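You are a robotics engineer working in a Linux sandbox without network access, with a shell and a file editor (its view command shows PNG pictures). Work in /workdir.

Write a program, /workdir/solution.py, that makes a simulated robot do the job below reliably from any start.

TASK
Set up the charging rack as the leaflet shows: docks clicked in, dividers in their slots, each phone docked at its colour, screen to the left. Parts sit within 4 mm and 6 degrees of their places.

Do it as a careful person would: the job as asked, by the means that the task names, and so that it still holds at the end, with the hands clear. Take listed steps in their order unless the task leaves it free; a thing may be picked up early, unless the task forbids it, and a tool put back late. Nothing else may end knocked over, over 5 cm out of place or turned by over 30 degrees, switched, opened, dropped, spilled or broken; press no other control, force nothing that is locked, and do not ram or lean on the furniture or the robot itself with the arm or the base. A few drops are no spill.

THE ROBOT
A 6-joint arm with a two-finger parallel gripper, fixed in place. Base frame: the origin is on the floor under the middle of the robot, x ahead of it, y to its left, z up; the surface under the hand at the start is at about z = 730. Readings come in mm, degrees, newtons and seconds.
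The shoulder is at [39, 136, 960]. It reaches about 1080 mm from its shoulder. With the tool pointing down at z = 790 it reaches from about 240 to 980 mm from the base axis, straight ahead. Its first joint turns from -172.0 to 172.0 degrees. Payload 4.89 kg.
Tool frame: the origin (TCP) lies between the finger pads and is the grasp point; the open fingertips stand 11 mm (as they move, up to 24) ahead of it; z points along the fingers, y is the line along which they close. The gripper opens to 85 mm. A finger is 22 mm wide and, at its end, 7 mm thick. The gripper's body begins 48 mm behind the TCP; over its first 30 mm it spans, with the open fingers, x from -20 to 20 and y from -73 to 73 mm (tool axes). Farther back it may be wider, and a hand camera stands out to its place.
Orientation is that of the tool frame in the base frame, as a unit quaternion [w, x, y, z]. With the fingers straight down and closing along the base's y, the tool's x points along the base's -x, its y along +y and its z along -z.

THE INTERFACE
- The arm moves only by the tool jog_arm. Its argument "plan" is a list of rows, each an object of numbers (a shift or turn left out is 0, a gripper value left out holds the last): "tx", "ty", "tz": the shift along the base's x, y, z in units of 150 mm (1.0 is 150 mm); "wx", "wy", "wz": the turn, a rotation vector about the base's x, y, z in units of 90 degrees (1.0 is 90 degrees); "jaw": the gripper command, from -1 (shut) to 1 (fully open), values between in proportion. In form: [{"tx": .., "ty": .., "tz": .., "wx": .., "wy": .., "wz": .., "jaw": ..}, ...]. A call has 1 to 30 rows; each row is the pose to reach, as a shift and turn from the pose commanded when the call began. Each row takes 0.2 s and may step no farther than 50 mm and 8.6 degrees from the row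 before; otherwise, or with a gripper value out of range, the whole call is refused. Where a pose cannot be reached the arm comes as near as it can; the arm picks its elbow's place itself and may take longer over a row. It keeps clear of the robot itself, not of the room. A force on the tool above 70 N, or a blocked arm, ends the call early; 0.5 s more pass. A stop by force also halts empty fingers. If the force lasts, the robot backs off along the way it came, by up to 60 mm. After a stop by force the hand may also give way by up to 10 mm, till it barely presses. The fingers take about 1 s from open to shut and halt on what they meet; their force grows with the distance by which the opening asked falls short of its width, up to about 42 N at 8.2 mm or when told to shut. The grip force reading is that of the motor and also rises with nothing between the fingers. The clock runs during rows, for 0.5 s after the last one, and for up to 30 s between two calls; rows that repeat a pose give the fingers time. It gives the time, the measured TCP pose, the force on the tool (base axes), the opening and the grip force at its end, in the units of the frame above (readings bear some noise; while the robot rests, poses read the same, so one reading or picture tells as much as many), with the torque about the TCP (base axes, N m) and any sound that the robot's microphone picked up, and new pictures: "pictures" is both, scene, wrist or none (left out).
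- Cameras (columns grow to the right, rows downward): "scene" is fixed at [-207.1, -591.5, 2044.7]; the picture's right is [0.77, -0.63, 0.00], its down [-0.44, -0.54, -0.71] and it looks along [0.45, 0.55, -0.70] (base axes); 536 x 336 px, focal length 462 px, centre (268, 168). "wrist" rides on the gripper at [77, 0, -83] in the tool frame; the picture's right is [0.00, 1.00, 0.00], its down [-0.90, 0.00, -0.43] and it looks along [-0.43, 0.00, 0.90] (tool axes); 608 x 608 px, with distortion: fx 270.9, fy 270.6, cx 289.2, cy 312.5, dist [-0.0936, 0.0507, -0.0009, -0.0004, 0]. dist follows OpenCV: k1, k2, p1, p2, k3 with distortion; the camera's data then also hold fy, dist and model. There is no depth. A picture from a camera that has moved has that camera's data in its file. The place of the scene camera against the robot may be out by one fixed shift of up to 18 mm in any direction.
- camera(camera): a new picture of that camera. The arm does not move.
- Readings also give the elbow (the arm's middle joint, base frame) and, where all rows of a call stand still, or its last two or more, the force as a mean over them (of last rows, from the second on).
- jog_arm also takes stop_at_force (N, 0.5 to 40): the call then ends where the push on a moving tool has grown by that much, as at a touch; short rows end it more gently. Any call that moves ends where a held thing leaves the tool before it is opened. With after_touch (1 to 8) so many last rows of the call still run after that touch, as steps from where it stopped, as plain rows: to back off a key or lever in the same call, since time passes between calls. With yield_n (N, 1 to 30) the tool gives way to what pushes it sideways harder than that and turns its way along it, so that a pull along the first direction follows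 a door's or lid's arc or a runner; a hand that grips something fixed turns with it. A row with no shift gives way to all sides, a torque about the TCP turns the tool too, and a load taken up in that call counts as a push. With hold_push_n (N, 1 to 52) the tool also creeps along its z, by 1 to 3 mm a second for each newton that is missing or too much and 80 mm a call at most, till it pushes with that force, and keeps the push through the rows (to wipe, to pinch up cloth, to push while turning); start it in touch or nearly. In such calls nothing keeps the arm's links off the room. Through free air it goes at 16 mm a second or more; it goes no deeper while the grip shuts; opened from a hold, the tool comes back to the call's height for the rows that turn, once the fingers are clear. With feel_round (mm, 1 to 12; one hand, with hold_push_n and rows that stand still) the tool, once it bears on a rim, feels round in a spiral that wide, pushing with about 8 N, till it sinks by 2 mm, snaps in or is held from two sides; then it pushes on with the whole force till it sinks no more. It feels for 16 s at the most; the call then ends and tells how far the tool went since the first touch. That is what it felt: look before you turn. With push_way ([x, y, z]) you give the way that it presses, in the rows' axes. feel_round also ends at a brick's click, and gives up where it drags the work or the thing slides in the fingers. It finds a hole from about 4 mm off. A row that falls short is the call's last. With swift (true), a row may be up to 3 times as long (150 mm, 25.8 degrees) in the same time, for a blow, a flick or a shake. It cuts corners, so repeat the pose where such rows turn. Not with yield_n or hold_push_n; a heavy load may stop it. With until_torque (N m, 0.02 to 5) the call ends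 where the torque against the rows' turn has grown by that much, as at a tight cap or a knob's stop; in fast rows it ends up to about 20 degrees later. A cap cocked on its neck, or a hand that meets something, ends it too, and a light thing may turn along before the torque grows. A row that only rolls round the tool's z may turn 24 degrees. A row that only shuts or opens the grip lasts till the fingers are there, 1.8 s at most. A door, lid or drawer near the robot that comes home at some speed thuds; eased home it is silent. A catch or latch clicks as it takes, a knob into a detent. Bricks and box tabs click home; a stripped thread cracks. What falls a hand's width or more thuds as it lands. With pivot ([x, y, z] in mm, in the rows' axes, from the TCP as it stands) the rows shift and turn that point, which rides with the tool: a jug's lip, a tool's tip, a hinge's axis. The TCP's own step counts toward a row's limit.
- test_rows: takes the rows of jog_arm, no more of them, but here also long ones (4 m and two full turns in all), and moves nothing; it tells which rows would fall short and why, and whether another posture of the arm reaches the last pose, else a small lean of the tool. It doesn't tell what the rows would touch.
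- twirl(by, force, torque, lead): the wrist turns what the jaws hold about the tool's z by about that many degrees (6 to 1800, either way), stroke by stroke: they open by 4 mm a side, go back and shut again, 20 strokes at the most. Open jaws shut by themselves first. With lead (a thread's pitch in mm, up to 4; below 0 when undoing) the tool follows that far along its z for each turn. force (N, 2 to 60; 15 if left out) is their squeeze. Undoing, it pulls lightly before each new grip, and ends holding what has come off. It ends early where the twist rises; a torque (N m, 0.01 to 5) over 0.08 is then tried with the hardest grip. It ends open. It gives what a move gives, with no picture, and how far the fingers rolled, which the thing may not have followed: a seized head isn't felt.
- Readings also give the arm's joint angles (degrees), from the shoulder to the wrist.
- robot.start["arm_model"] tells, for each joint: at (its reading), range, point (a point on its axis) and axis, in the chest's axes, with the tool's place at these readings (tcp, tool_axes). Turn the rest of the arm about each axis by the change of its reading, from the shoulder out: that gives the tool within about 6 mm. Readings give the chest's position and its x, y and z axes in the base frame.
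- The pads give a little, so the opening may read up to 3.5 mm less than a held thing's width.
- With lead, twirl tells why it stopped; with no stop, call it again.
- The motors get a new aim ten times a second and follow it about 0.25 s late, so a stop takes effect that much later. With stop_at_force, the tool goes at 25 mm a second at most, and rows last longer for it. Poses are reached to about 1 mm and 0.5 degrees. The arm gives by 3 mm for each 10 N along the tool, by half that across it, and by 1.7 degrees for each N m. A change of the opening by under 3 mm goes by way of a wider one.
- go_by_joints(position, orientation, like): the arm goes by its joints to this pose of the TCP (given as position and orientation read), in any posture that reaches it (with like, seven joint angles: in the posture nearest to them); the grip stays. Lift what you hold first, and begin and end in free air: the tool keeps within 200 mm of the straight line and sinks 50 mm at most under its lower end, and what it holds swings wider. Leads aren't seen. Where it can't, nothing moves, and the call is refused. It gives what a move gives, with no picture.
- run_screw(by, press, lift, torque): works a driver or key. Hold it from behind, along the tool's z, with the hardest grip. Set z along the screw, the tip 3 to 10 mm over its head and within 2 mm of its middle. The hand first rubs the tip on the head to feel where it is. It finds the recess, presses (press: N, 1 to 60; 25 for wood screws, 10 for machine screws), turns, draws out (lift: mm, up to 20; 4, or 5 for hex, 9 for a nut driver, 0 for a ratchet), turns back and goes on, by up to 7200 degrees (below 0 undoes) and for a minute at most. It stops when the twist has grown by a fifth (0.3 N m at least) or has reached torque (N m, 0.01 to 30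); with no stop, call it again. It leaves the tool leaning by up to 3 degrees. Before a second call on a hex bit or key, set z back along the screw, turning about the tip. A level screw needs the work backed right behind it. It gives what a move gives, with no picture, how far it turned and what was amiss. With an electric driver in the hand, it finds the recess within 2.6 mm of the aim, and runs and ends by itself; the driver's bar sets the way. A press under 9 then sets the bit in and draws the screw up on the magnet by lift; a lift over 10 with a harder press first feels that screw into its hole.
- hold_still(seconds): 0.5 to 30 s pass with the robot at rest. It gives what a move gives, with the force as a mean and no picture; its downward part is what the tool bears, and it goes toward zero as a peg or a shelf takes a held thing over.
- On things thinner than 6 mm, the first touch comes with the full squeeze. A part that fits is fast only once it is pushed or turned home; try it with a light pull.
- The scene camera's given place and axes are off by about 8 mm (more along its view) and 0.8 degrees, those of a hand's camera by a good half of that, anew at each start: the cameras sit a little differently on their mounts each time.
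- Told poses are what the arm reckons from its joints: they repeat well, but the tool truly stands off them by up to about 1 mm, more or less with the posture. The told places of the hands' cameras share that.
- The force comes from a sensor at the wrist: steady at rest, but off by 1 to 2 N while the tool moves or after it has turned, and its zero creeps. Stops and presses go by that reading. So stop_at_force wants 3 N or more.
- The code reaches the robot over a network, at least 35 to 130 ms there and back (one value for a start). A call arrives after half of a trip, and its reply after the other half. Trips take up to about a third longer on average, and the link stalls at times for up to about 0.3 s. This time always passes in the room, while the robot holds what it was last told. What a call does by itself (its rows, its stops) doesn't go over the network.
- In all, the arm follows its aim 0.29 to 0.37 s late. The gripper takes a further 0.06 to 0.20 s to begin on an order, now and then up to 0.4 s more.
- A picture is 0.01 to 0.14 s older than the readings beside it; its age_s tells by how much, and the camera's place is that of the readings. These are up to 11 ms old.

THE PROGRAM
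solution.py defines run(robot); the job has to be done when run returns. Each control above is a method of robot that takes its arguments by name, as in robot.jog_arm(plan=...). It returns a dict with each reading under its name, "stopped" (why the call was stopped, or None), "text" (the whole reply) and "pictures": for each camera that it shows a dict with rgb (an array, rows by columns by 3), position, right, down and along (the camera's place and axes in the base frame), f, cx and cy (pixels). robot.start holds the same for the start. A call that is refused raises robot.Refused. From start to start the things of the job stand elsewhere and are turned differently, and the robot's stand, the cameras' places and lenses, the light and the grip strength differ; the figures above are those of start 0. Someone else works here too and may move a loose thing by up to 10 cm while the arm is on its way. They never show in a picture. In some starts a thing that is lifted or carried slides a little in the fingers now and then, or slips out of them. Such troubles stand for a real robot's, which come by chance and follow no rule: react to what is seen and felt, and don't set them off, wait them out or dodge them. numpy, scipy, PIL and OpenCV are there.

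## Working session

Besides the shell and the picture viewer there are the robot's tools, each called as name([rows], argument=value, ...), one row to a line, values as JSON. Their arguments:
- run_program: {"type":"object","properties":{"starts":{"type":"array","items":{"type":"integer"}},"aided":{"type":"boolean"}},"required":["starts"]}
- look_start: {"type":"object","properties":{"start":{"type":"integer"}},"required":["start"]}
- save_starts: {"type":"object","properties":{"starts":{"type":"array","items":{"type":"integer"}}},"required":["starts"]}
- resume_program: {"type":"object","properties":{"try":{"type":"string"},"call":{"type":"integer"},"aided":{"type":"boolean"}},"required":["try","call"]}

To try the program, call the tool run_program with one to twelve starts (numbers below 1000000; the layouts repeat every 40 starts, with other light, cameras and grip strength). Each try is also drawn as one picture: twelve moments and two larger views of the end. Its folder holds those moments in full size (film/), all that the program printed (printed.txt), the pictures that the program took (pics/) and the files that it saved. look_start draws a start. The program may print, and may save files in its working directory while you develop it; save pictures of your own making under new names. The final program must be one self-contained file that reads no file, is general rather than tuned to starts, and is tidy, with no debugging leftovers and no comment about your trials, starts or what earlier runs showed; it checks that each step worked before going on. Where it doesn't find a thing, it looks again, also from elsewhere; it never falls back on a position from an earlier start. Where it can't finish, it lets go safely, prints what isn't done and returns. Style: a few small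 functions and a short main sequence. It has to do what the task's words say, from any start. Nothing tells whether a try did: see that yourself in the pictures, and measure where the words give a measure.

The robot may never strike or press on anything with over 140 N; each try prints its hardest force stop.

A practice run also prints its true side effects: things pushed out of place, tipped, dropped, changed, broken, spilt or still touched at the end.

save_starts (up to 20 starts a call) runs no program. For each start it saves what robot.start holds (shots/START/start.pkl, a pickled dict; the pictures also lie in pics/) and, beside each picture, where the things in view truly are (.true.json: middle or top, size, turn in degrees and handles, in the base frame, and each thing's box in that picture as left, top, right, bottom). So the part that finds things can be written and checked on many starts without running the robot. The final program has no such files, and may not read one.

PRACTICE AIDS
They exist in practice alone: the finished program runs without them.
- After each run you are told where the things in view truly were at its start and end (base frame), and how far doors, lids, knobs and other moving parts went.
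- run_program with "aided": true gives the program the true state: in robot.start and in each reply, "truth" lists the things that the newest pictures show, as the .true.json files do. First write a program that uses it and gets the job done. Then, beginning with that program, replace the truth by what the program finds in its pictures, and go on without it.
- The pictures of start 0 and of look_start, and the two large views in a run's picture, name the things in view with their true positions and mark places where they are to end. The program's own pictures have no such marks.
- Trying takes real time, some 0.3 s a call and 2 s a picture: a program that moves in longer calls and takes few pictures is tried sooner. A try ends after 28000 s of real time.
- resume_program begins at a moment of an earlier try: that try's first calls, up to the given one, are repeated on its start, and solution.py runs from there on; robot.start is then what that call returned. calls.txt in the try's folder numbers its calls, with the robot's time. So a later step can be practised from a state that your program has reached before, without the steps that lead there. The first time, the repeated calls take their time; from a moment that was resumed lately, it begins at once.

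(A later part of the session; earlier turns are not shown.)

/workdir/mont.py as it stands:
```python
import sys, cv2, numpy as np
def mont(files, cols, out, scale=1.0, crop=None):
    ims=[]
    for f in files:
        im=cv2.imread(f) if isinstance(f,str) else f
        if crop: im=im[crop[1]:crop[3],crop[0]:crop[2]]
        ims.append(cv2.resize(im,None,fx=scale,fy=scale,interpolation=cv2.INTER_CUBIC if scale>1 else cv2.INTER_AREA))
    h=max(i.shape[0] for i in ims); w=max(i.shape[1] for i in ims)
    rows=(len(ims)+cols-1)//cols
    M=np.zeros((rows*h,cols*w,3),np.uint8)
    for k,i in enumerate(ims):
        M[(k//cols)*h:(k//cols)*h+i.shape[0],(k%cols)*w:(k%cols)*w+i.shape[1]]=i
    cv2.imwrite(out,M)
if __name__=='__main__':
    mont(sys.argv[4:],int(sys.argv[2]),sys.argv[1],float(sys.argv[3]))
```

run_program(starts=[82,86,99,103,111,117,100,113,90,105,85,97], aided=true)

```text
start 82: the program ran to its end; ended at 43 s after 28 calls; force stops 0; side effects: none; picture: runs/010_start82/film.png
truly, at the start (base frame, mm): black divider middle [561.0, 21.0, 766.0], turned 0.0 degrees; black divider middle [593.0, 22.0, 766.0], turned 0.0 degrees; black divider middle [625.0, 22.0, 766.0], turned 0.0 degrees; black divider middle [657.0, 22.0, 766.0], turned 0.0 degrees; black divider middle [689.0, 22.0, 766.0], turned 0.0 degrees; black divider middle [721.0, 22.0, 766.0], turned 0.0 degrees; black divider middle [753.0, 22.0, 766.0], turned 0.0 degrees; small red phone middle [799.0, 585.0, 796.0], turned 21.0 degrees; small blue phone middle [682.0, 539.0, 796.0], turned 21.0 degrees; small green phone middle [877.0, 616.0, 796.0], turned 21.0 degrees; small yellow phone middle [721.0, 554.0, 796.0], turned 21.0 degrees; small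 white phone middle [838.0, 600.0, 796.0], turned 21.0 degrees; small purple phone middle [760.0, 570.0, 796.0], turned 21.0 degrees; white dock middle [821.0, 403.0, 748.0], turned -40.0 degrees; white dock middle [808.0, 313.0, 756.0], turned -82.0 degrees; white dock middle [815.0, 264.0, 756.0], turned -82.0 degrees
truly, at the end (base frame, mm): black divider middle [561.0, 21.0, 766.0], turned 0.0 degrees; black divider middle [593.0, 22.0, 766.0], turned 0.0 degrees; black divider middle [625.0, 22.0, 766.0], turned 0.0 degrees; black divider middle [657.0, 22.0, 766.0], turned 0.0 degrees; black divider middle [689.0, 22.0, 766.0], turned 0.0 degrees; black divider middle [721.0, 22.0, 766.0], turned 0.0 degrees; black divider middle [753.0, 22.0, 766.0], turned 0.0 degrees; small red phone middle [799.0, 585.0, 796.0], turned 21.0 degrees; small blue phone middle [682.0, 539.0, 796.0], turned 21.0 degrees; small green phone middle [877.0, 616.0, 796.0], turned 21.0 degrees; small yellow phone middle [721.0, 554.0, 796.0], turned 21.0 degrees; small white phone middle [838.0, 600.0, 796.0], turned 21.0 degrees; small purple phone middle [760.0, 570.0, 796.0], turned 21.0 degrees; white dock middle [821.0, 403.0, 748.0], turned -40.0 degrees; white dock middle [808.0, 313.0, 756.0], turned -82.0 degrees; white dock middle [815.0, 264.0, 756.0], turned -82.0 degrees

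start 86: the program ran to its end; ended at 42 s after 28 calls; force stops 0; side effects: none; picture: runs/010_start86/film.png
truly, at the start (base frame, mm): black divider middle [592.0, 58.0, 766.0], turned -9.0 degrees; black divider middle [624.0, 53.0, 766.0], turned -9.0 degrees; black divider middle [655.0, 48.0, 766.0], turned -9.0 degrees; black divider middle [687.0, 43.0, 766.0], turned -9.0 degrees; black divider middle [719.0, 38.0, 766.0], turned -9.0 degrees; black divider middle [750.0, 34.0, 766.0], turned -9.0 degrees; black divider middle [782.0, 29.0, 766.0], turned -9.0 degrees; small red phone middle [661.0, 636.0, 796.0], turned 31.0 degrees; small blue phone middle [553.0, 572.0, 796.0], turned 31.0 degrees; small green phone middle [734.0, 679.0, 796.0], turned 31.0 degrees; small yellow phone middle [589.0, 594.0, 796.0], turned 31.0 degrees; small white phone middle [697.0, 658.0, 796.0], turned 31.0 degrees; small purple phone middle [625.0, 615.0, 796.0], turned 31.0 degrees; white dock middle [861.0, 621.0, 739.0], turned -120.0 degrees; white dock middle [837.0, 506.0, 756.0], turned -93.0 degrees; white dock middle [835.0, 456.0, 756.0], turned -93.0 degrees
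truly, at the end (base frame, mm): black divider middle [592.0, 58.0, 766.0], turned -9.0 degrees; black divider middle [624.0, 53.0, 766.0], turned -9.0 degrees; black divider middle [655.0, 48.0, 766.0], turned -9.0 degrees; black divider middle [687.0, 43.0, 766.0], turned -9.0 degrees; black divider middle [719.0, 38.0, 766.0], turned -9.0 degrees; black divider middle [750.0, 34.0, 766.0], turned -9.0 degrees; black divider middle [782.0, 29.0, 766.0], turned -9.0 degrees; small red phone middle [661.0, 636.0, 796.0], turned 31.0 degrees; small blue phone middle [553.0, 572.0, 796.0], turned 31.0 degrees; small green phone middle [734.0, 679.0, 796.0], turned 31.0 degrees; small yellow phone middle [589.0, 594.0, 796.0], turned 31.0 degrees; small white phone middle [697.0, 658.0, 796.0], turned 31.0 degrees; small purple phone middle [625.0, 615.0, 796.0], turned 31.0 degrees; white dock middle [861.0, 621.0, 739.0], turned -120.0 degrees; white dock middle [837.0, 506.0, 756.0], turned -93.0 degrees; white dock middle [835.0, 456.0, 756.0], turned -93.0 degrees

start 99: the program ran to its end; ended at 44 s after 28 calls; force stops 0; side effects: none; picture: runs/010_start99/film.png
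truly, at the start (base frame, mm): black divider middle [724.0, 14.0, 766.0], turned -1.0 degrees; black divider middle [756.0, 14.0, 766.0], turned -1.0 degrees; black divider middle [788.0, 13.0, 766.0], turned -1.0 degrees; black divider middle [820.0, 13.0, 766.0], turned -1.0 degrees; black divider middle [852.0, 13.0, 766.0], turned -1.0 degrees; black divider middle [884.0, 12.0, 766.0], turned -1.0 degrees; black divider middle [916.0, 12.0, 766.0], turned -1.0 degrees; small red phone middle [837.0, 540.0, 796.0], turned 5.0 degrees; small blue phone middle [711.0, 528.0, 796.0], turned 5.0 degrees; small green phone middle [920.0, 548.0, 796.0], turned 5.0 degrees; small yellow phone middle [753.0, 532.0, 796.0], turned 5.0 degrees; small white phone middle [879.0, 544.0, 796.0], turned 5.0 degrees; small purple phone middle [795.0, 536.0, 796.0], turned 5.0 degrees; white dock middle [882.0, 445.0, 747.0], turned 127.0 degrees; white dock middle [837.0, 328.0, 756.0], turned -95.0 degrees; white dock middle [833.0, 278.0, 756.0], turned -95.0 degrees
truly, at the end (base frame, mm): black divider middle [724.0, 14.0, 766.0], turned -1.0 degrees; black divider middle [756.0, 14.0, 766.0], turned -1.0 degrees; black divider middle [788.0, 13.0, 766.0], turned -1.0 degrees; black divider middle [820.0, 13.0, 766.0], turned -1.0 degrees; black divider middle [852.0, 13.0, 766.0], turned -1.0 degrees; black divider middle [884.0, 12.0, 766.0], turned -1.0 degrees; black divider middle [916.0, 12.0, 766.0], turned -1.0 degrees; small red phone middle [837.0, 540.0, 796.0], turned 5.0 degrees; small blue phone middle [711.0, 528.0, 796.0], turned 5.0 degrees; small green phone middle [920.0, 548.0, 796.0], turned 5.0 degrees; small yellow phone middle [753.0, 532.0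, 796.0], turned 5.0 degrees; small white phone middle [879.0, 544.0, 796.0], turned 5.0 degrees; small purple phone middle [795.0, 536.0, 796.0], turned 5.0 degrees; white dock middle [882.0, 445.0, 747.0], turned 127.0 degrees; white dock middle [837.0, 328.0, 756.0], turned -95.0 degrees; white dock middle [833.0, 278.0, 756.0], turned -95.0 degrees

start 103: the program ran to its end; ended at 37 s after 22 calls; force stops 0; side effects: none; picture: runs/010_start103/film.png
truly, at the start (base frame, mm): black divider middle [601.0, 61.0, 766.0], turned 21.0 degrees; black divider middle [630.0, 73.0, 766.0], turned 21.0 degrees; black divider middle [660.0, 84.0, 766.0], turned 21.0 degrees; black divider middle [690.0, 96.0, 766.0], turned 21.0 degrees; black divider middle [720.0, 107.0, 766.0], turned 21.0 degrees; black divider middle [750.0, 119.0, 766.0], turned 21.0 degrees; black divider middle [780.0, 131.0, 766.0], turned 21.0 degrees; small red phone middle [756.0, 634.0, 796.0], turned 26.0 degrees; small blue phone middle [643.0, 579.0, 796.0], turned 26.0 degrees; small green phone middle [832.0, 671.0, 796.0], turned 26.0 degrees; small yellow phone middle [681.0, 597.0, 796.0], turned 26.0 degrees; small white phone middle [794.0, 652.0, 796.0], turned 26.0 degrees; small purple phone middle [718.0, 616.0, 796.0], turned 26.0 degrees; white dock middle [897.0, 477.0, 756.0], turned -93.0 degrees; white dock middle [895.0, 427.0, 756.0], turned -93.0 degrees; white dock middle [892.0, 377.0, 756.0], turned -93.0 degrees
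truly, at the end (base frame, mm): black divider middle [601.0, 61.0, 766.0], turned 21.0 degrees; black divider middle [630.0, 73.0, 766.0], turned 21.0 degrees; black divider middle [660.0, 84.0, 766.0], turned 21.0 degrees; black divider middle [690.0, 96.0, 766.0], turned 21.0 degrees; black divider middle [720.0, 107.0, 766.0], turned 21.0 degrees; black divider middle [750.0, 119.0, 766.0], turned 21.0 degrees; black divider middle [780.0, 131.0, 766.0], turned 21.0 degrees; small red phone middle [756.0, 634.0, 796.0], turned 26.0 degrees; small blue phone middle [643.0, 579.0, 796.0], turned 26.0 degrees; small green phone middle [832.0, 671.0, 796.0], turned 26.0 degrees; small yellow phone middle [681.0, 597.0, 796.0], turned 26.0 degrees; small white phone middle [794.0, 652.0, 796.0], turned 26.0 degrees; small purple phone middle [718.0, 616.0, 796.0], turned 26.0 degrees; white dock middle [897.0, 477.0, 756.0], turned -93.0 degrees; white dock middle [895.0, 427.0, 756.0], turned -93.0 degrees; white dock middle [892.0, 377.0, 756.0], turned -93.0 degrees

start 111: the program ran to its end; ended at 43 s after 28 calls; force stops 0; side effects: none; picture: runs/010_start111/film.png
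truly, at the start (base frame, mm): black divider middle [666.0, 95.0, 766.0], turned 14.0 degrees; black divider middle [698.0, 103.0, 766.0], turned 14.0 degrees; black divider middle [729.0, 110.0, 766.0], turned 14.0 degrees; black divider middle [760.0, 118.0, 766.0], turned 14.0 degrees; black divider middle [791.0, 125.0, 766.0], turned 14.0 degrees; black divider middle [822.0, 133.0, 766.0], turned 14.0 degrees; black divider middle [853.0, 141.0, 766.0], turned 14.0 degrees; small red phone middle [664.0, 691.0, 796.0], turned 25.0 degrees; small blue phone middle [550.0, 638.0, 796.0], turned 25.0 degrees; small green phone middle [740.0, 726.0, 796.0], turned 25.0 degrees; small yellow phone middle [588.0, 655.0, 796.0], turned 25.0 degrees; small white phone middle [702.0, 708.0, 796.0], turned 25.0 degrees; small purple phone middle [626.0, 673.0, 796.0], turned 25.0 degrees; white dock middle [840.0, 612.0, 750.0], turned -162.0 degrees; white dock middle [829.0, 529.0, 756.0], turned -84.0 degrees; white dock middle [835.0, 479.0, 756.0], turned -84.0 degrees
truly, at the end (base frame, mm): black divider middle [666.0, 95.0, 766.0], turned 14.0 degrees; black divider middle [698.0, 103.0, 766.0], turned 14.0 degrees; black divider middle [729.0, 110.0, 766.0], turned 14.0 degrees; black divider middle [760.0, 118.0, 766.0], turned 14.0 degrees; black divider middle [791.0, 125.0, 766.0], turned 14.0 degrees; black divider middle [822.0, 133.0, 766.0], turned 14.0 degrees; black divider middle [853.0, 141.0, 766.0], turned 14.0 degrees; small red phone middle [664.0, 691.0, 796.0], turned 25.0 degrees; small blue phone middle [550.0, 638.0, 796.0], turned 25.0 degrees; small green phone middle [740.0, 726.0, 796.0], turned 25.0 degrees; small yellow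 phone middle [588.0, 655.0, 796.0], turned 25.0 degrees; small white phone middle [702.0, 708.0, 796.0], turned 25.0 degrees; small purple phone middle [626.0, 673.0, 796.0], turned 25.0 degrees; white dock middle [840.0, 612.0, 750.0], turned -162.0 degrees; white dock middle [829.0, 529.0, 756.0], turned -84.0 degrees; white dock middle [835.0, 479.0, 756.0], turned -84.0 degrees

start 117: the program ran to its end; ended at 44 s after 28 calls; force stops 0; side effects: none; picture: runs/010_start117/film.png
truly, at the start (base frame, mm): black divider middle [579.0, 100.0, 766.0], turned 15.0 degrees; black divider middle [610.0, 108.0, 766.0], turned 15.0 degrees; black divider middle [641.0, 116.0, 766.0], turned 15.0 degrees; black divider middle [672.0, 124.0, 766.0], turned 15.0 degrees; black divider middle [703.0, 132.0, 766.0], turned 15.0 degrees; black divider middle [734.0, 140.0, 766.0], turned 15.0 degrees; black divider middle [765.0, 148.0, 766.0], turned 15.0 degrees; small red phone middle [674.0, 680.0, 796.0], turned -5.0 degrees; small blue phone middle [548.0, 692.0, 796.0], turned -5.0 degrees; small green phone middle [757.0, 672.0, 796.0], turned -5.0 degrees; small yellow phone middle [590.0, 688.0, 796.0], turned -5.0 degrees; small white phone middle [715.0, 676.0, 796.0], turned -5.0 degrees; small purple phone middle [632.0, 684.0, 796.0], turned -5.0 degrees; white dock middle [789.0, 584.0, 747.0], turned 158.0 degrees; white dock middle [897.0, 577.0, 739.0], turned 1.0 degrees; white dock middle [837.0, 509.0, 756.0], turned -94.0 degrees
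truly, at the end (base frame, mm): black divider middle [579.0, 100.0, 766.0], turned 15.0 degrees; black divider middle [610.0, 108.0, 766.0], turned 15.0 degrees; black divider middle [641.0, 116.0, 766.0], turned 15.0 degrees; black divider middle [672.0, 124.0, 766.0], turned 15.0 degrees; black divider middle [703.0, 132.0, 766.0], turned 15.0 degrees; black divider middle [734.0, 140.0, 766.0], turned 15.0 degrees; black divider middle [765.0, 148.0, 766.0], turned 15.0 degrees; small red phone middle [674.0, 680.0, 796.0], turned -5.0 degrees; small blue phone middle [548.0, 692.0, 796.0], turned -5.0 degrees; small green phone middle [757.0, 672.0, 796.0], turned -5.0 degrees; small yellow phone middle [590.0, 688.0, 796.0], turned -5.0 degrees; small white phone middle [715.0, 676.0, 796.0], turned -5.0 degrees; small purple phone middle [632.0, 684.0, 796.0], turned -5.0 degrees; white dock middle [789.0, 584.0, 747.0], turned 158.0 degrees; white dock middle [897.0, 577.0, 739.0], turned 1.0 degrees; white dock middle [837.0, 509.0, 756.0], turned -94.0 degrees

start 100: the program ran to its end; ended at 44 s after 28 calls; force stops 0; side effects: none; picture: runs/010_start100/film.png
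truly, at the start (base frame, mm): black divider middle [729.0, -43.0, 766.0], turned -24.0 degrees; black divider middle [759.0, -56.0, 766.0], turned -24.0 degrees; black divider middle [788.0, -68.0, 766.0], turned -24.0 degrees; black divider middle [817.0, -81.0, 766.0], turned -24.0 degrees; black divider middle [847.0, -94.0, 766.0], turned -24.0 degrees; black divider middle [876.0, -107.0, 766.0], turned -24.0 degrees; black divider middle [905.0, -120.0, 766.0], turned -24.0 degrees; small red phone middle [769.0, 521.0, 796.0], turned -13.0 degrees; small blue phone middle [646.0, 549.0, 796.0], turned -13.0 degrees; small green phone middle [851.0, 502.0, 796.0], turned -13.0 degrees; small yellow phone middle [687.0, 540.0, 796.0], turned -13.0 degrees; small white phone middle [810.0, 511.0, 796.0], turned -13.0 degrees; small purple phone middle [728.0, 530.0, 796.0], turned -13.0 degrees; white dock middle [859.0, 362.0, 750.0], turned 25.0 degrees; white dock middle [848.0, 282.0, 756.0], turned -94.0 degrees; white dock middle [844.0, 232.0, 756.0], turned -94.0 degrees
truly, at the end (base frame, mm): black divider middle [729.0, -43.0, 766.0], turned -24.0 degrees; black divider middle [759.0, -56.0, 766.0], turned -24.0 degrees; black divider middle [788.0, -68.0, 766.0], turned -24.0 degrees; black divider middle [817.0, -81.0, 766.0], turned -24.0 degrees; black divider middle [847.0, -94.0, 766.0], turned -24.0 degrees; black divider middle [876.0, -107.0, 766.0], turned -24.0 degrees; black divider middle [905.0, -120.0, 766.0], turned -24.0 degrees; small red phone middle [769.0, 521.0, 796.0], turned -13.0 degrees; small blue phone middle [646.0, 549.0, 796.0], turned -13.0 degrees; small green phone middle [851.0, 502.0, 796.0], turned -13.0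 degrees; small yellow phone middle [687.0, 540.0, 796.0], turned -13.0 degrees; small white phone middle [810.0, 511.0, 796.0], turned -13.0 degrees; small purple phone middle [728.0, 530.0, 796.0], turned -13.0 degrees; white dock middle [859.0, 362.0, 750.0], turned 25.0 degrees; white dock middle [848.0, 282.0, 756.0], turned -94.0 degrees; white dock middle [844.0, 232.0, 756.0], turned -94.0 degrees

start 113: the program ran to its end; ended at 45 s after 28 calls; force stops 0; side effects: none; picture: runs/010_start113/film.png
truly, at the start (base frame, mm): black divider middle [615.0, 24.0, 766.0], turned -9.0 degrees; black divider middle [647.0, 19.0, 766.0], turned -9.0 degrees; black divider middle [678.0, 14.0, 766.0], turned -9.0 degrees; black divider middle [710.0, 9.0, 766.0], turned -9.0 degrees; black divider middle [741.0, 4.0, 766.0], turned -9.0 degrees; black divider middle [773.0, -1.0, 766.0], turned -9.0 degrees; black divider middle [805.0, -6.0, 766.0], turned -9.0 degrees; small red phone middle [721.0, 564.0, 796.0], turned -3.0 degrees; small blue phone middle [595.0, 571.0, 796.0], turned -3.0 degrees; small green phone middle [804.0, 560.0, 796.0], turned -3.0 degrees; small yellow phone middle [637.0, 569.0, 796.0], turned -3.0 degrees; small white phone middle [762.0, 562.0, 796.0], turned -3.0 degrees; small purple phone middle [679.0, 566.0, 796.0], turned -3.0 degrees; white dock middle [722.0, 456.0, 756.0], turned -91.0 degrees; white dock middle [764.0, 425.0, 751.0], turned 89.0 degrees; white dock middle [720.0, 356.0, 756.0], turned -91.0 degrees
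truly, at the end (base frame, mm): black divider middle [615.0, 24.0, 766.0], turned -9.0 degrees; black divider middle [647.0, 19.0, 766.0], turned -9.0 degrees; black divider middle [678.0, 14.0, 766.0], turned -9.0 degrees; black divider middle [710.0, 9.0, 766.0], turned -9.0 degrees; black divider middle [741.0, 4.0, 766.0], turned -9.0 degrees; black divider middle [773.0, -1.0, 766.0], turned -9.0 degrees; black divider middle [805.0, -6.0, 766.0], turned -9.0 degrees; small red phone middle [721.0, 564.0, 796.0], turned -3.0 degrees; small blue phone middle [595.0, 571.0, 796.0], turned -3.0 degrees; small green phone middle [804.0, 560.0, 796.0], turned -3.0 degrees; small yellow phone middle [637.0, 569.0, 796.0], turned -3.0 degrees; small white phone middle [762.0, 562.0, 796.0], turned -3.0 degrees; small purple phone middle [679.0, 566.0, 796.0], turned -3.0 degrees; white dock middle [722.0, 456.0, 756.0], turned -91.0 degrees; white dock middle [764.0, 425.0, 751.0], turned 89.0 degrees; white dock middle [720.0, 356.0, 756.0], turned -91.0 degrees

start 90: the program ran to its end; ended at 45 s after 28 calls; force stops 0; side effects: none; picture: runs/010_start90/film.png
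truly, at the start (base frame, mm): black divider middle [660.0, 39.0, 766.0], turned -4.0 degrees; black divider middle [692.0, 37.0, 766.0], turned -4.0 degrees; black divider middle [724.0, 35.0, 766.0], turned -4.0 degrees; black divider middle [756.0, 33.0, 766.0], turned -4.0 degrees; black divider middle [788.0, 30.0, 766.0], turned -4.0 degrees; black divider middle [820.0, 28.0, 766.0], turned -4.0 degrees; black divider middle [852.0, 26.0, 766.0], turned -4.0 degrees; small red phone middle [763.0, 609.0, 796.0], turned -4.0 degrees; small blue phone middle [637.0, 617.0, 796.0], turned -4.0 degrees; small green phone middle [847.0, 604.0, 796.0], turned -4.0 degrees; small yellow phone middle [679.0, 614.0, 796.0], turned -4.0 degrees; small white phone middle [805.0, 606.0, 796.0], turned -4.0 degrees; small purple phone middle [721.0, 612.0, 796.0], turned -4.0 degrees; white dock middle [751.0, 539.0, 739.0], turned -54.0 degrees; white dock middle [792.0, 446.0, 756.0], turned -77.0 degrees; white dock middle [803.0, 397.0, 756.0], turned -77.0 degrees
truly, at the end (base frame, mm): black divider middle [660.0, 39.0, 766.0], turned -4.0 degrees; black divider middle [692.0, 37.0, 766.0], turned -4.0 degrees; black divider middle [724.0, 35.0, 766.0], turned -4.0 degrees; black divider middle [756.0, 33.0, 766.0], turned -4.0 degrees; black divider middle [788.0, 30.0, 766.0], turned -4.0 degrees; black divider middle [820.0, 28.0, 766.0], turned -4.0 degrees; black divider middle [852.0, 26.0, 766.0], turned -4.0 degrees; small red phone middle [763.0, 609.0, 796.0], turned -4.0 degrees; small blue phone middle [637.0, 617.0, 796.0], turned -4.0 degrees; small green phone middle [847.0, 604.0, 796.0], turned -4.0 degrees; small yellow phone middle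 [679.0, 614.0, 796.0], turned -4.0 degrees; small white phone middle [805.0, 606.0, 796.0], turned -4.0 degrees; small purple phone middle [721.0, 612.0, 796.0], turned -4.0 degrees; white dock middle [751.0, 539.0, 739.0], turned -54.0 degrees; white dock middle [792.0, 446.0, 756.0], turned -77.0 degrees; white dock middle [803.0, 397.0, 756.0], turned -77.0 degrees

start 105: the program ran to its end; ended at 43 s after 28 calls; force stops 0; side effects: none; picture: runs/010_start105/film.png
truly, at the start (base frame, mm): black divider middle [660.0, 39.0, 766.0], turned -10.0 degrees; black divider middle [691.0, 33.0, 766.0], turned -10.0 degrees; black divider middle [723.0, 28.0, 766.0], turned -10.0 degrees; black divider middle [754.0, 22.0, 766.0], turned -10.0 degrees; black divider middle [786.0, 17.0, 766.0], turned -10.0 degrees; black divider middle [817.0, 12.0, 766.0], turned -10.0 degrees; black divider middle [849.0, 6.0, 766.0], turned -10.0 degrees; small red phone middle [675.0, 651.0, 796.0], turned 31.0 degrees; small blue phone middle [567.0, 587.0, 796.0], turned 31.0 degrees; small green phone middle [747.0, 694.0, 796.0], turned 31.0 degrees; small yellow phone middle [603.0, 608.0, 796.0], turned 31.0 degrees; small white phone middle [711.0, 673.0, 796.0], turned 31.0 degrees; small purple phone middle [639.0, 630.0, 796.0], turned 31.0 degrees; white dock middle [829.0, 525.0, 739.0], turned 73.0 degrees; white dock middle [807.0, 433.0, 756.0], turned -90.0 degrees; white dock middle [807.0, 383.0, 756.0], turned -90.0 degrees
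truly, at the end (base frame, mm): black divider middle [660.0, 39.0, 766.0], turned -10.0 degrees; black divider middle [691.0, 33.0, 766.0], turned -10.0 degrees; black divider middle [723.0, 28.0, 766.0], turned -10.0 degrees; black divider middle [754.0, 22.0, 766.0], turned -10.0 degrees; black divider middle [786.0, 17.0, 766.0], turned -10.0 degrees; black divider middle [817.0, 12.0, 766.0], turned -10.0 degrees; black divider middle [849.0, 6.0, 766.0], turned -10.0 degrees; small red phone middle [675.0, 651.0, 796.0], turned 31.0 degrees; small blue phone middle [567.0, 587.0, 796.0], turned 31.0 degrees; small green phone middle [747.0, 694.0, 796.0], turned 31.0 degrees; small yellow phone middle [603.0, 608.0, 796.0], turned 31.0 degrees; small white phone middle [711.0, 673.0, 796.0], turned 31.0 degrees; small purple phone middle [639.0, 630.0, 796.0], turned 31.0 degrees; white dock middle [829.0, 525.0, 739.0], turned 73.0 degrees; white dock middle [807.0, 433.0, 756.0], turned -90.0 degrees; white dock middle [807.0, 383.0, 756.0], turned -90.0 degrees

start 85: the program ran to its end; ended at 33 s after 22 calls; force stops 0; side effects: none; picture: runs/010_start85/film.png
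truly, at the start (base frame, mm): black divider middle [594.0, 27.0, 766.0], turned 19.0 degrees; black divider middle [624.0, 37.0, 766.0], turned 19.0 degrees; black divider middle [655.0, 47.0, 766.0], turned 19.0 degrees; black divider middle [685.0, 57.0, 766.0], turned 19.0 degrees; black divider middle [715.0, 67.0, 766.0], turned 19.0 degrees; black divider middle [746.0, 77.0, 766.0], turned 19.0 degrees; black divider middle [776.0, 88.0, 766.0], turned 19.0 degrees; small red phone middle [585.0, 623.0, 796.0], turned 16.0 degrees; small blue phone middle [464.0, 589.0, 796.0], turned 16.0 degrees; small green phone middle [666.0, 645.0, 796.0], turned 16.0 degrees; small yellow phone middle [505.0, 600.0, 796.0], turned 16.0 degrees; small white phone middle [626.0, 634.0, 796.0], turned 16.0 degrees; small purple phone middle [545.0, 611.0, 796.0], turned 16.0 degrees; white dock middle [762.0, 477.0, 756.0], turned -103.0 degrees; white dock middle [750.0, 428.0, 756.0], turned -103.0 degrees; white dock middle [739.0, 379.0, 756.0], turned -103.0 degrees
truly, at the end (base frame, mm): black divider middle [594.0, 27.0, 766.0], turned 19.0 degrees; black divider middle [624.0, 37.0, 766.0], turned 19.0 degrees; black divider middle [655.0, 47.0, 766.0], turned 19.0 degrees; black divider middle [685.0, 57.0, 766.0], turned 19.0 degrees; black divider middle [715.0, 67.0, 766.0], turned 19.0 degrees; black divider middle [746.0, 77.0, 766.0], turned 19.0 degrees; black divider middle [776.0, 88.0, 766.0], turned 19.0 degrees; small red phone middle [585.0, 623.0, 796.0], turned 16.0 degrees; small blue phone middle [464.0, 589.0, 796.0], turned 16.0 degrees; small green phone middle [666.0, 645.0, 796.0], turned 16.0 degrees; small yellow phone middle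 [505.0, 600.0, 796.0], turned 16.0 degrees; small white phone middle [626.0, 634.0, 796.0], turned 16.0 degrees; small purple phone middle [545.0, 611.0, 796.0], turned 16.0 degrees; white dock middle [762.0, 477.0, 756.0], turned -103.0 degrees; white dock middle [750.0, 428.0, 756.0], turned -103.0 degrees; white dock middle [739.0, 379.0, 756.0], turned -103.0 degrees

start 97: the program ran to its end; ended at 44 s after 28 calls; force stops 0; side effects: none; picture: runs/010_start97/film.png
truly, at the start (base frame, mm): black divider middle [642.0, -72.0, 766.0], turned 4.0 degrees; black divider middle [674.0, -70.0, 766.0], turned 4.0 degrees; black divider middle [706.0, -67.0, 766.0], turned 4.0 degrees; black divider middle [738.0, -65.0, 766.0], turned 4.0 degrees; black divider middle [770.0, -62.0, 766.0], turned 4.0 degrees; black divider middle [801.0, -60.0, 766.0], turned 4.0 degrees; black divider middle [833.0, -57.0, 766.0], turned 4.0 degrees; small red phone middle [760.0, 542.0, 796.0], turned 28.0 degrees; small blue phone middle [648.0, 484.0, 796.0], turned 28.0 degrees; small green phone middle [834.0, 581.0, 796.0], turned 28.0 degrees; small yellow phone middle [685.0, 503.0, 796.0], turned 28.0 degrees; small white phone middle [797.0, 562.0, 796.0], turned 28.0 degrees; small purple phone middle [722.0, 523.0, 796.0], turned 28.0 degrees; white dock middle [843.0, 385.0, 747.0], turned -61.0 degrees; white dock middle [810.0, 295.0, 756.0], turned -90.0 degrees; white dock middle [810.0, 245.0, 756.0], turned -90.0 degrees
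truly, at the end (base frame, mm): black divider middle [642.0, -72.0, 766.0], turned 4.0 degrees; black divider middle [674.0, -70.0, 766.0], turned 4.0 degrees; black divider middle [706.0, -67.0, 766.0], turned 4.0 degrees; black divider middle [738.0, -65.0, 766.0], turned 4.0 degrees; black divider middle [770.0, -62.0, 766.0], turned 4.0 degrees; black divider middle [801.0, -60.0, 766.0], turned 4.0 degrees; black divider middle [833.0, -57.0, 766.0], turned 4.0 degrees; small red phone middle [760.0, 542.0, 796.0], turned 28.0 degrees; small blue phone middle [648.0, 484.0, 796.0], turned 28.0 degrees; small green phone middle [834.0, 581.0, 796.0], turned 28.0 degrees; small yellow phone middle [685.0, 503.0, 796.0], turned 28.0 degrees; small white phone middle [797.0, 562.0, 796.0], turned 28.0 degrees; small purple phone middle [722.0, 523.0, 796.0], turned 28.0 degrees; white dock middle [843.0, 385.0, 747.0], turned -61.0 degrees; white dock middle [810.0, 295.0, 756.0], turned -90.0 degrees; white dock middle [810.0, 245.0, 756.0], turned -90.0 degrees
```

```bash
cd /workdir; ls runs; cat runs/*start117/debug.txt
```

```text
002_start1
004_start0
005_start0
006_start0
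007_start41
007_start42
007_start43
007_start44
008_start0
009_start36
010_start100
010_start103
010_start105
010_start111
010_start113
010_start117
010_start82
010_start85
010_start86
010_start90
010_start97
010_start99
[2 t=2.9 cpu=0] over True [ 560.  280. 1080.] [ 0. 15.  0.] [-0.1 -0.6  0. ]
[4 t=5.5 cpu=0] right True [703.87  25.87 980.44] [-20.  15.   0.] [0.23 0.53 0.16]
[6 t=7.9 cpu=1] mid True [761.07 300.   977.99] [ 0. 20.  0.] [-0.17 -0.1  -0.59]
[8 t=10.3 cpu=1] left True [705.14 571.42 980.44] [30. 15.  0.] [0.26 0.08 0.56]
[10 t=12.4 cpu=1] cal True [719.29 403.   897.72] [0. 0. 0.] [-0.29 -0.4  -0.32]
[12 t=15.6 cpu=1] cal True [667.37 460.61 887.76] [85.  0. -0.] [0.03 0.39 0.44]
[14 t=19.6 cpu=1] cal True [638.29 403.   906.54] [ 0. 30. -0.] [-0.19 -0.5  -0.64]
[16 t=23.6 cpu=1] cal True [667.37 345.39 887.76] [-85.   0.   0.] [0.23 0.61 0.94]
[18 t=27.2 cpu=1] cal True [755.32 403.   885.  ] [  0. -15.   0.] [ 0.08 -0.4  -0.6 ]
[20 t=30.4 cpu=1] div True [688.6   95.25 910.73] [-60.  10.  -0.] [0.   0.05 0.37]
[22 t=34.8 cpu=1] ph True [662.27 715.06 921.41] [70. 10. -0.] [-0.17  0.04 -0.51]
[24 t=37.8 cpu=1] loose True [752.76 577.61 885.  ] [10. 25.  0.] [ 0.04 -0.41  0.5 ]
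[26 t=40.2 cpu=1] loose True [776.18 561.79 885.  ] [60. 20.  0.] [ 0.22  0.31 -0.3 ]
[28 t=43.8 cpu=1] loose True [757.75 591.76 885.  ] [-40.  20.  -0.] [0.25 0.24 0.2 ]
```

```bash
cd /workdir; cat > lib.py <<'E'
import pickle,glob,sys,os,time
import numpy as np, cv2
from mont import mont
np.set_printoptions(precision=2,suppress=True,linewidth=200)
def load(path):
    out=[]
    with open(path,'rb') as f:
        while True:
            try: out.append(pickle.load(f))
            except (EOFError,pickle.UnpicklingError): return out
def pics(run):
    L=load(run+'/log.pkl'); out=[]; last=None
    for n,kw,r in L:
        if 'position' in r: last=r
        if n!='start' and r.get('pictures') and 'wrist' in r['pictures']: out.append((last,r['pictures']['wrist']))
    return out
def dbg(*a): print(*[round(float(x),2) if isinstance(x,(float,np.floating)) else x for x in a])
def source(upto='z'):
    return ''.join(open(f).read() for f in sorted(glob.glob('/workdir/src/*.py')) if os.path.basename(f)[0]<=upto)
E
python -c "
from lib import *
R=sorted(glob.glob('runs/010_*'))
mont([pics(r)[0][1]['rgb'][:440,:,::-1].copy() for r in R],3,'tmp/m.png',1.0)
mont([p[1]['rgb'][:480,:,::-1].copy() for p in [pics('runs/010_start117')[i] for i in (1,2,3,4,9,10,11,12,13)]],3,'tmp/m2.png',1.0)
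print(load('runs/010_start117/log.pkl')[2][2].keys())
"
```

```text
dict_keys(['stopped', 'text', 'taken', 'truth', 'pictures'])
```

View /workdir/tmp/m.png

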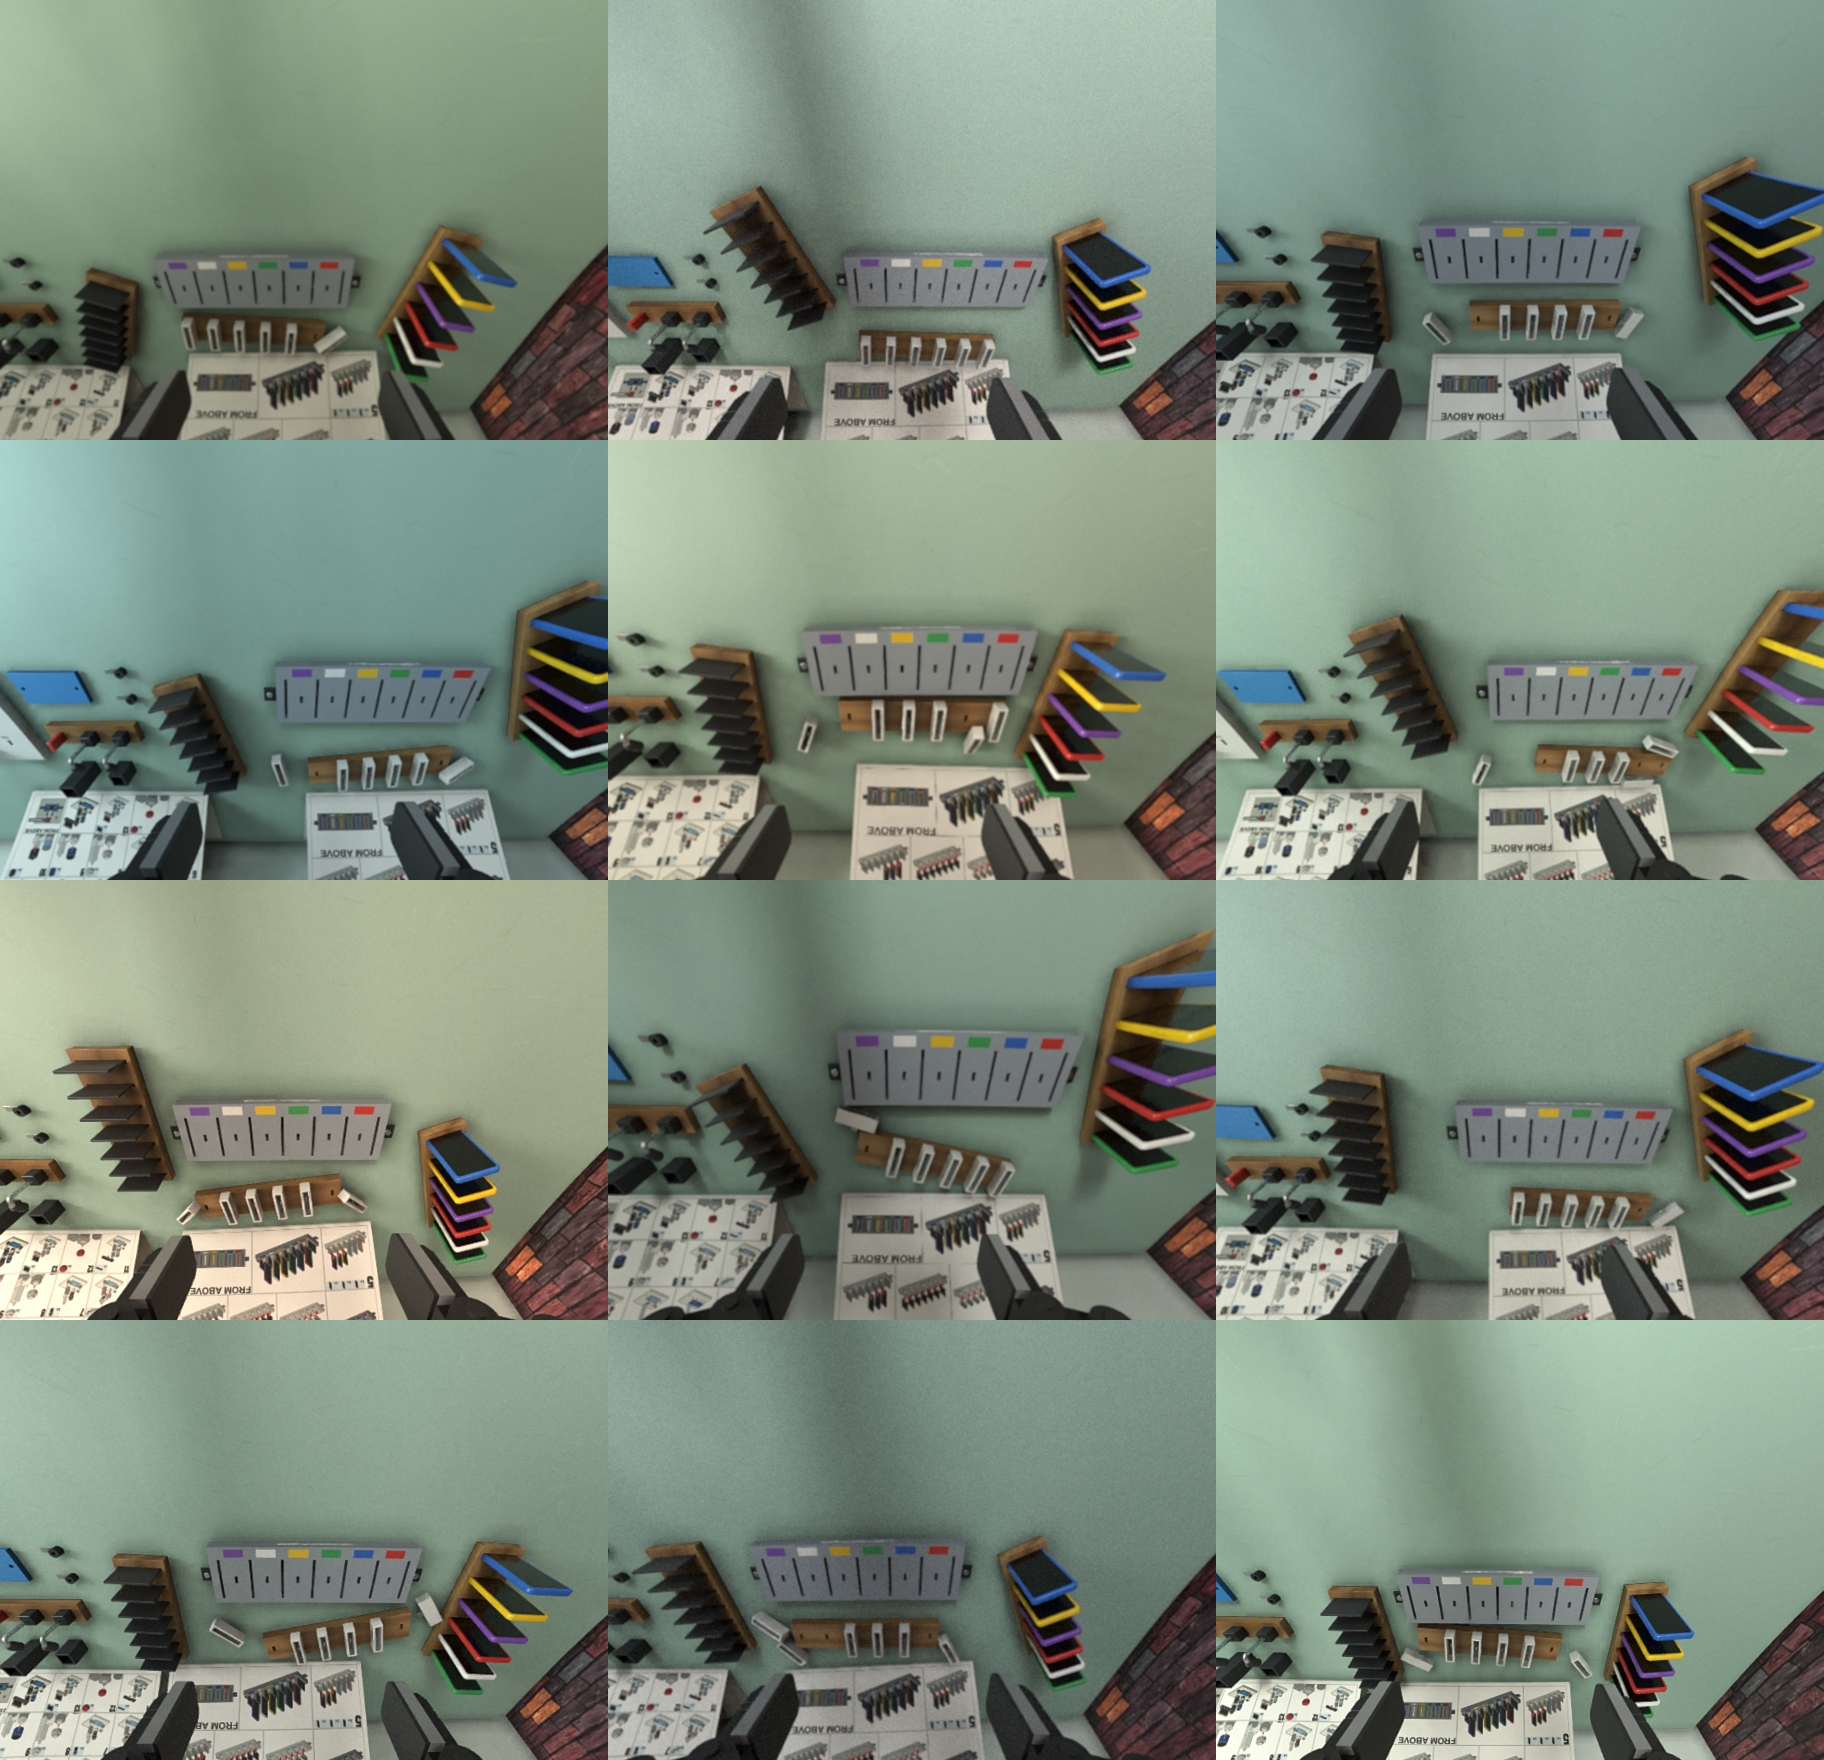

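View /workdir/tmp/m2.png

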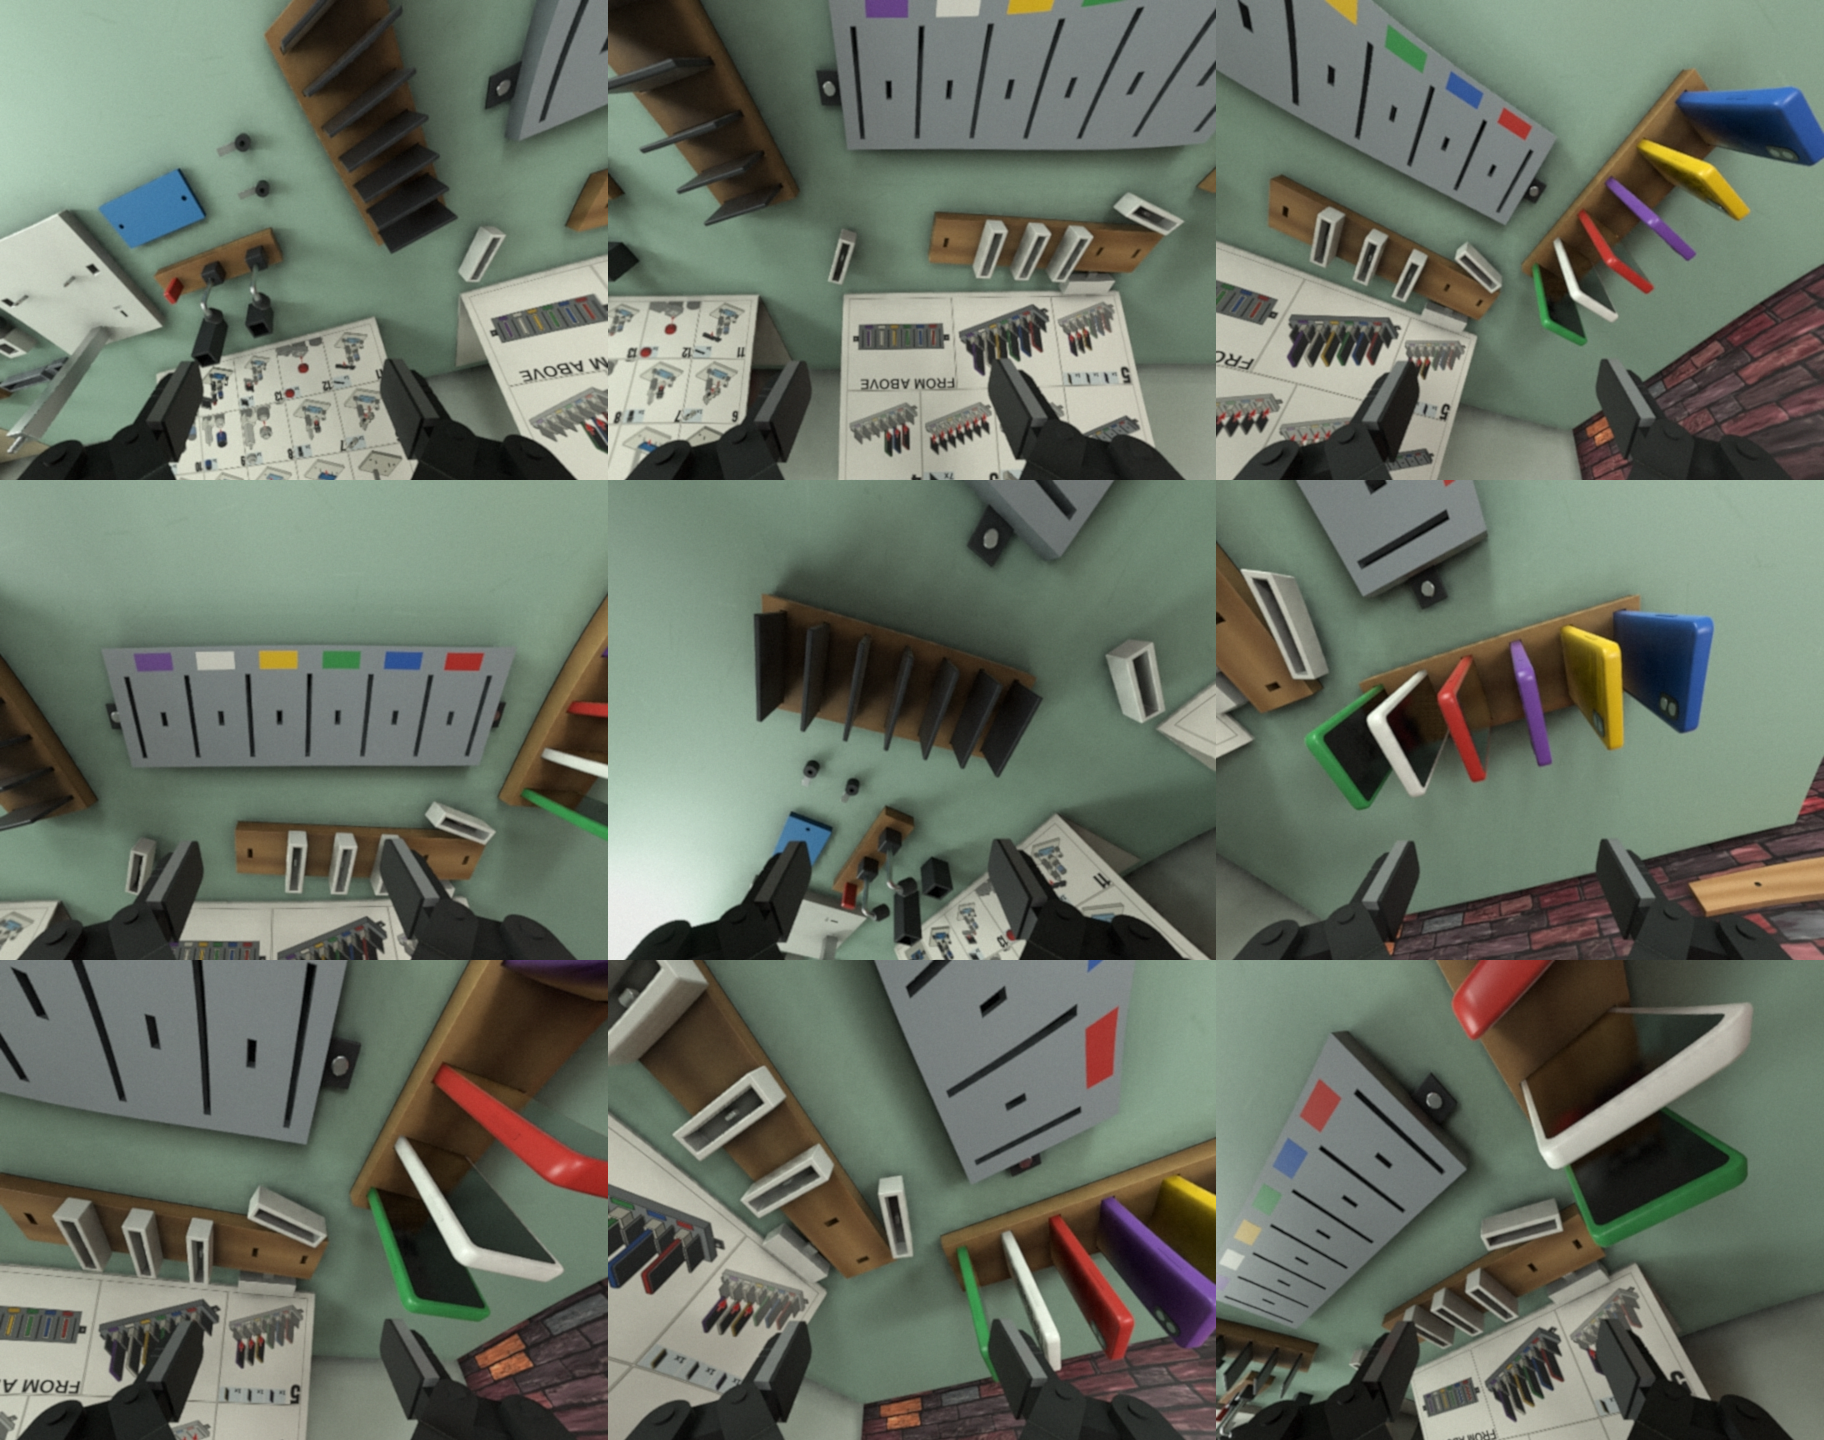

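```bash
cd /workdir; python - <<'E'
from lib import *
# table colour per picture, per start
def table(rgb):
    p=rgb[:340:4,::4].reshape(-1,3).astype(float)+1
    c=np.log(p[:,[0,2]]/p[:,[1]])
    m=(c.sum(1)<-.12)&(c.min(1)>-.6)&(c.max(1)<.15)&(p[:,1]>60)
    return np.median(p[m],0),np.percentile(c[m],[10,50,90],axis=0).T
for r in sorted(glob.glob('runs/010_*')):
    P=pics(r); print(r[-4:],*[str(table(p['rgb'])[0].astype(int)) for _,p in P[:9]]); 
    print('    ',table(P[0][1]['rgb'])[1].ravel(), table(P[2][1]['rgb'])[1].ravel())
E
```

```text
t100 [130 151 126] [119 139 116] [ 95 109  90] [123 142 118] [108 125 104] [116 133 111] [ 87 101  84] [116 133 111] [115 133 111]
     [-0.16 -0.15 -0.13 -0.2  -0.18 -0.16] [-0.16 -0.15 -0.07 -0.21 -0.19 -0.16]
t103 [153 174 160] [140 159 143] [124 143 127] [160 181 165] [137 154 140] [145 161 148] [138 157 142] [144 161 148] [137 154 141]
     [-0.14 -0.13 -0.11 -0.12 -0.09 -0.07] [-0.15 -0.13 -0.1  -0.15 -0.11 -0.08]
t105 [125 151 140] [122 149 138] [ 83 102  92] [114 139 127] [106 130 120] [109 131 122] [108 133 122] [118 142 133] [112 135 126]
     [-0.2  -0.19 -0.18 -0.09 -0.07 -0.06] [-0.22 -0.2  -0.18 -0.11 -0.09 -0.08]
t111 [121 156 148] [106 139 131] [ 87 112 104] [ 96 123 114] [ 87 113 106] [ 96 123 117] [ 88 113 108] [108 139 133] [ 90 114 108]
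     [-0.27 -0.25 -0.23 -0.07 -0.05 -0.04] [-0.28 -0.26 -0.19 -0.1  -0.07 -0.05]
t113 [154 171 145] [118 131 110] [ 97 108  90] [113 126 106] [ 95 107  89] [109 123 103] [101 113  94] [117 133 110] [107 120 100]
     [-0.12 -0.1  -0.09 -0.19 -0.16 -0.15] [-0.13 -0.11 -0.07 -0.21 -0.19 -0.17]
t117 [148 174 152] [120 143 123] [100 117 100] [116 136 118] [132 156 136] [139 163 143] [132 157 136] [138 162 143] [144 168 147]
     [-0.18 -0.16 -0.15 -0.16 -0.13 -0.12] [-0.19 -0.17 -0.13 -0.18 -0.16 -0.13]
rt82 [168 176 148] [146 157 130] [110 117  96] [140 148 122] [141 150 124] [129 137 114] [120 128 106] [127 135 112] [145 154 127]
     [-0.07 -0.05 -0.04 -0.2  -0.18 -0.16] [-0.08 -0.06 -0.04 -0.23 -0.21 -0.19]
rt85 [113 133 116] [ 94 109  96] [ 89 104  91] [109 128 111] [115 134 118] [127 146 130] [100 118 103] [126 146 130] [106 125 109]
     [-0.17 -0.15 -0.13 -0.15 -0.13 -0.11] [-0.18 -0.16 -0.13 -0.16 -0.14 -0.12]
rt86 [137 161 142] [110 130 114] [ 98 116 100] [104 120 104] [115 136 119] [131 155 136] [119 141 124] [121 142 125] [125 147 129]
     [-0.18 -0.16 -0.14 -0.15 -0.12 -0.1 ] [-0.19 -0.17 -0.14 -0.16 -0.14 -0.12]
rt90 [139 161 143] [127 149 132] [ 98 114  99] [123 142 125] [ 97 113  98] [110 127 112] [85 99 86] [107 127 109] [119 139 122]
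     [-0.16 -0.15 -0.13 -0.14 -0.12 -0.1 ] [-0.17 -0.15 -0.12 -0.16 -0.14 -0.12]
rt97 [118 139 128] [118 140 129] [ 95 112 103] [120 141 130] [ 99 117 108] [104 121 111] [ 93 109  99] [102 118 109] [117 138 127]
     [-0.18 -0.16 -0.14 -0.1  -0.08 -0.06] [-0.19 -0.16 -0.12 -0.13 -0.1  -0.07]
rt99 [152 178 157] [140 167 146] [124 147 129] [129 151 133] [103 122 106] [120 140 122] [101 119 103] [110 131 113] [146 170 151]
     [-0.18 -0.16 -0.15 -0.15 -0.13 -0.12] [-0.19 -0.17 -0.14 -0.16 -0.13 -0.12]
```

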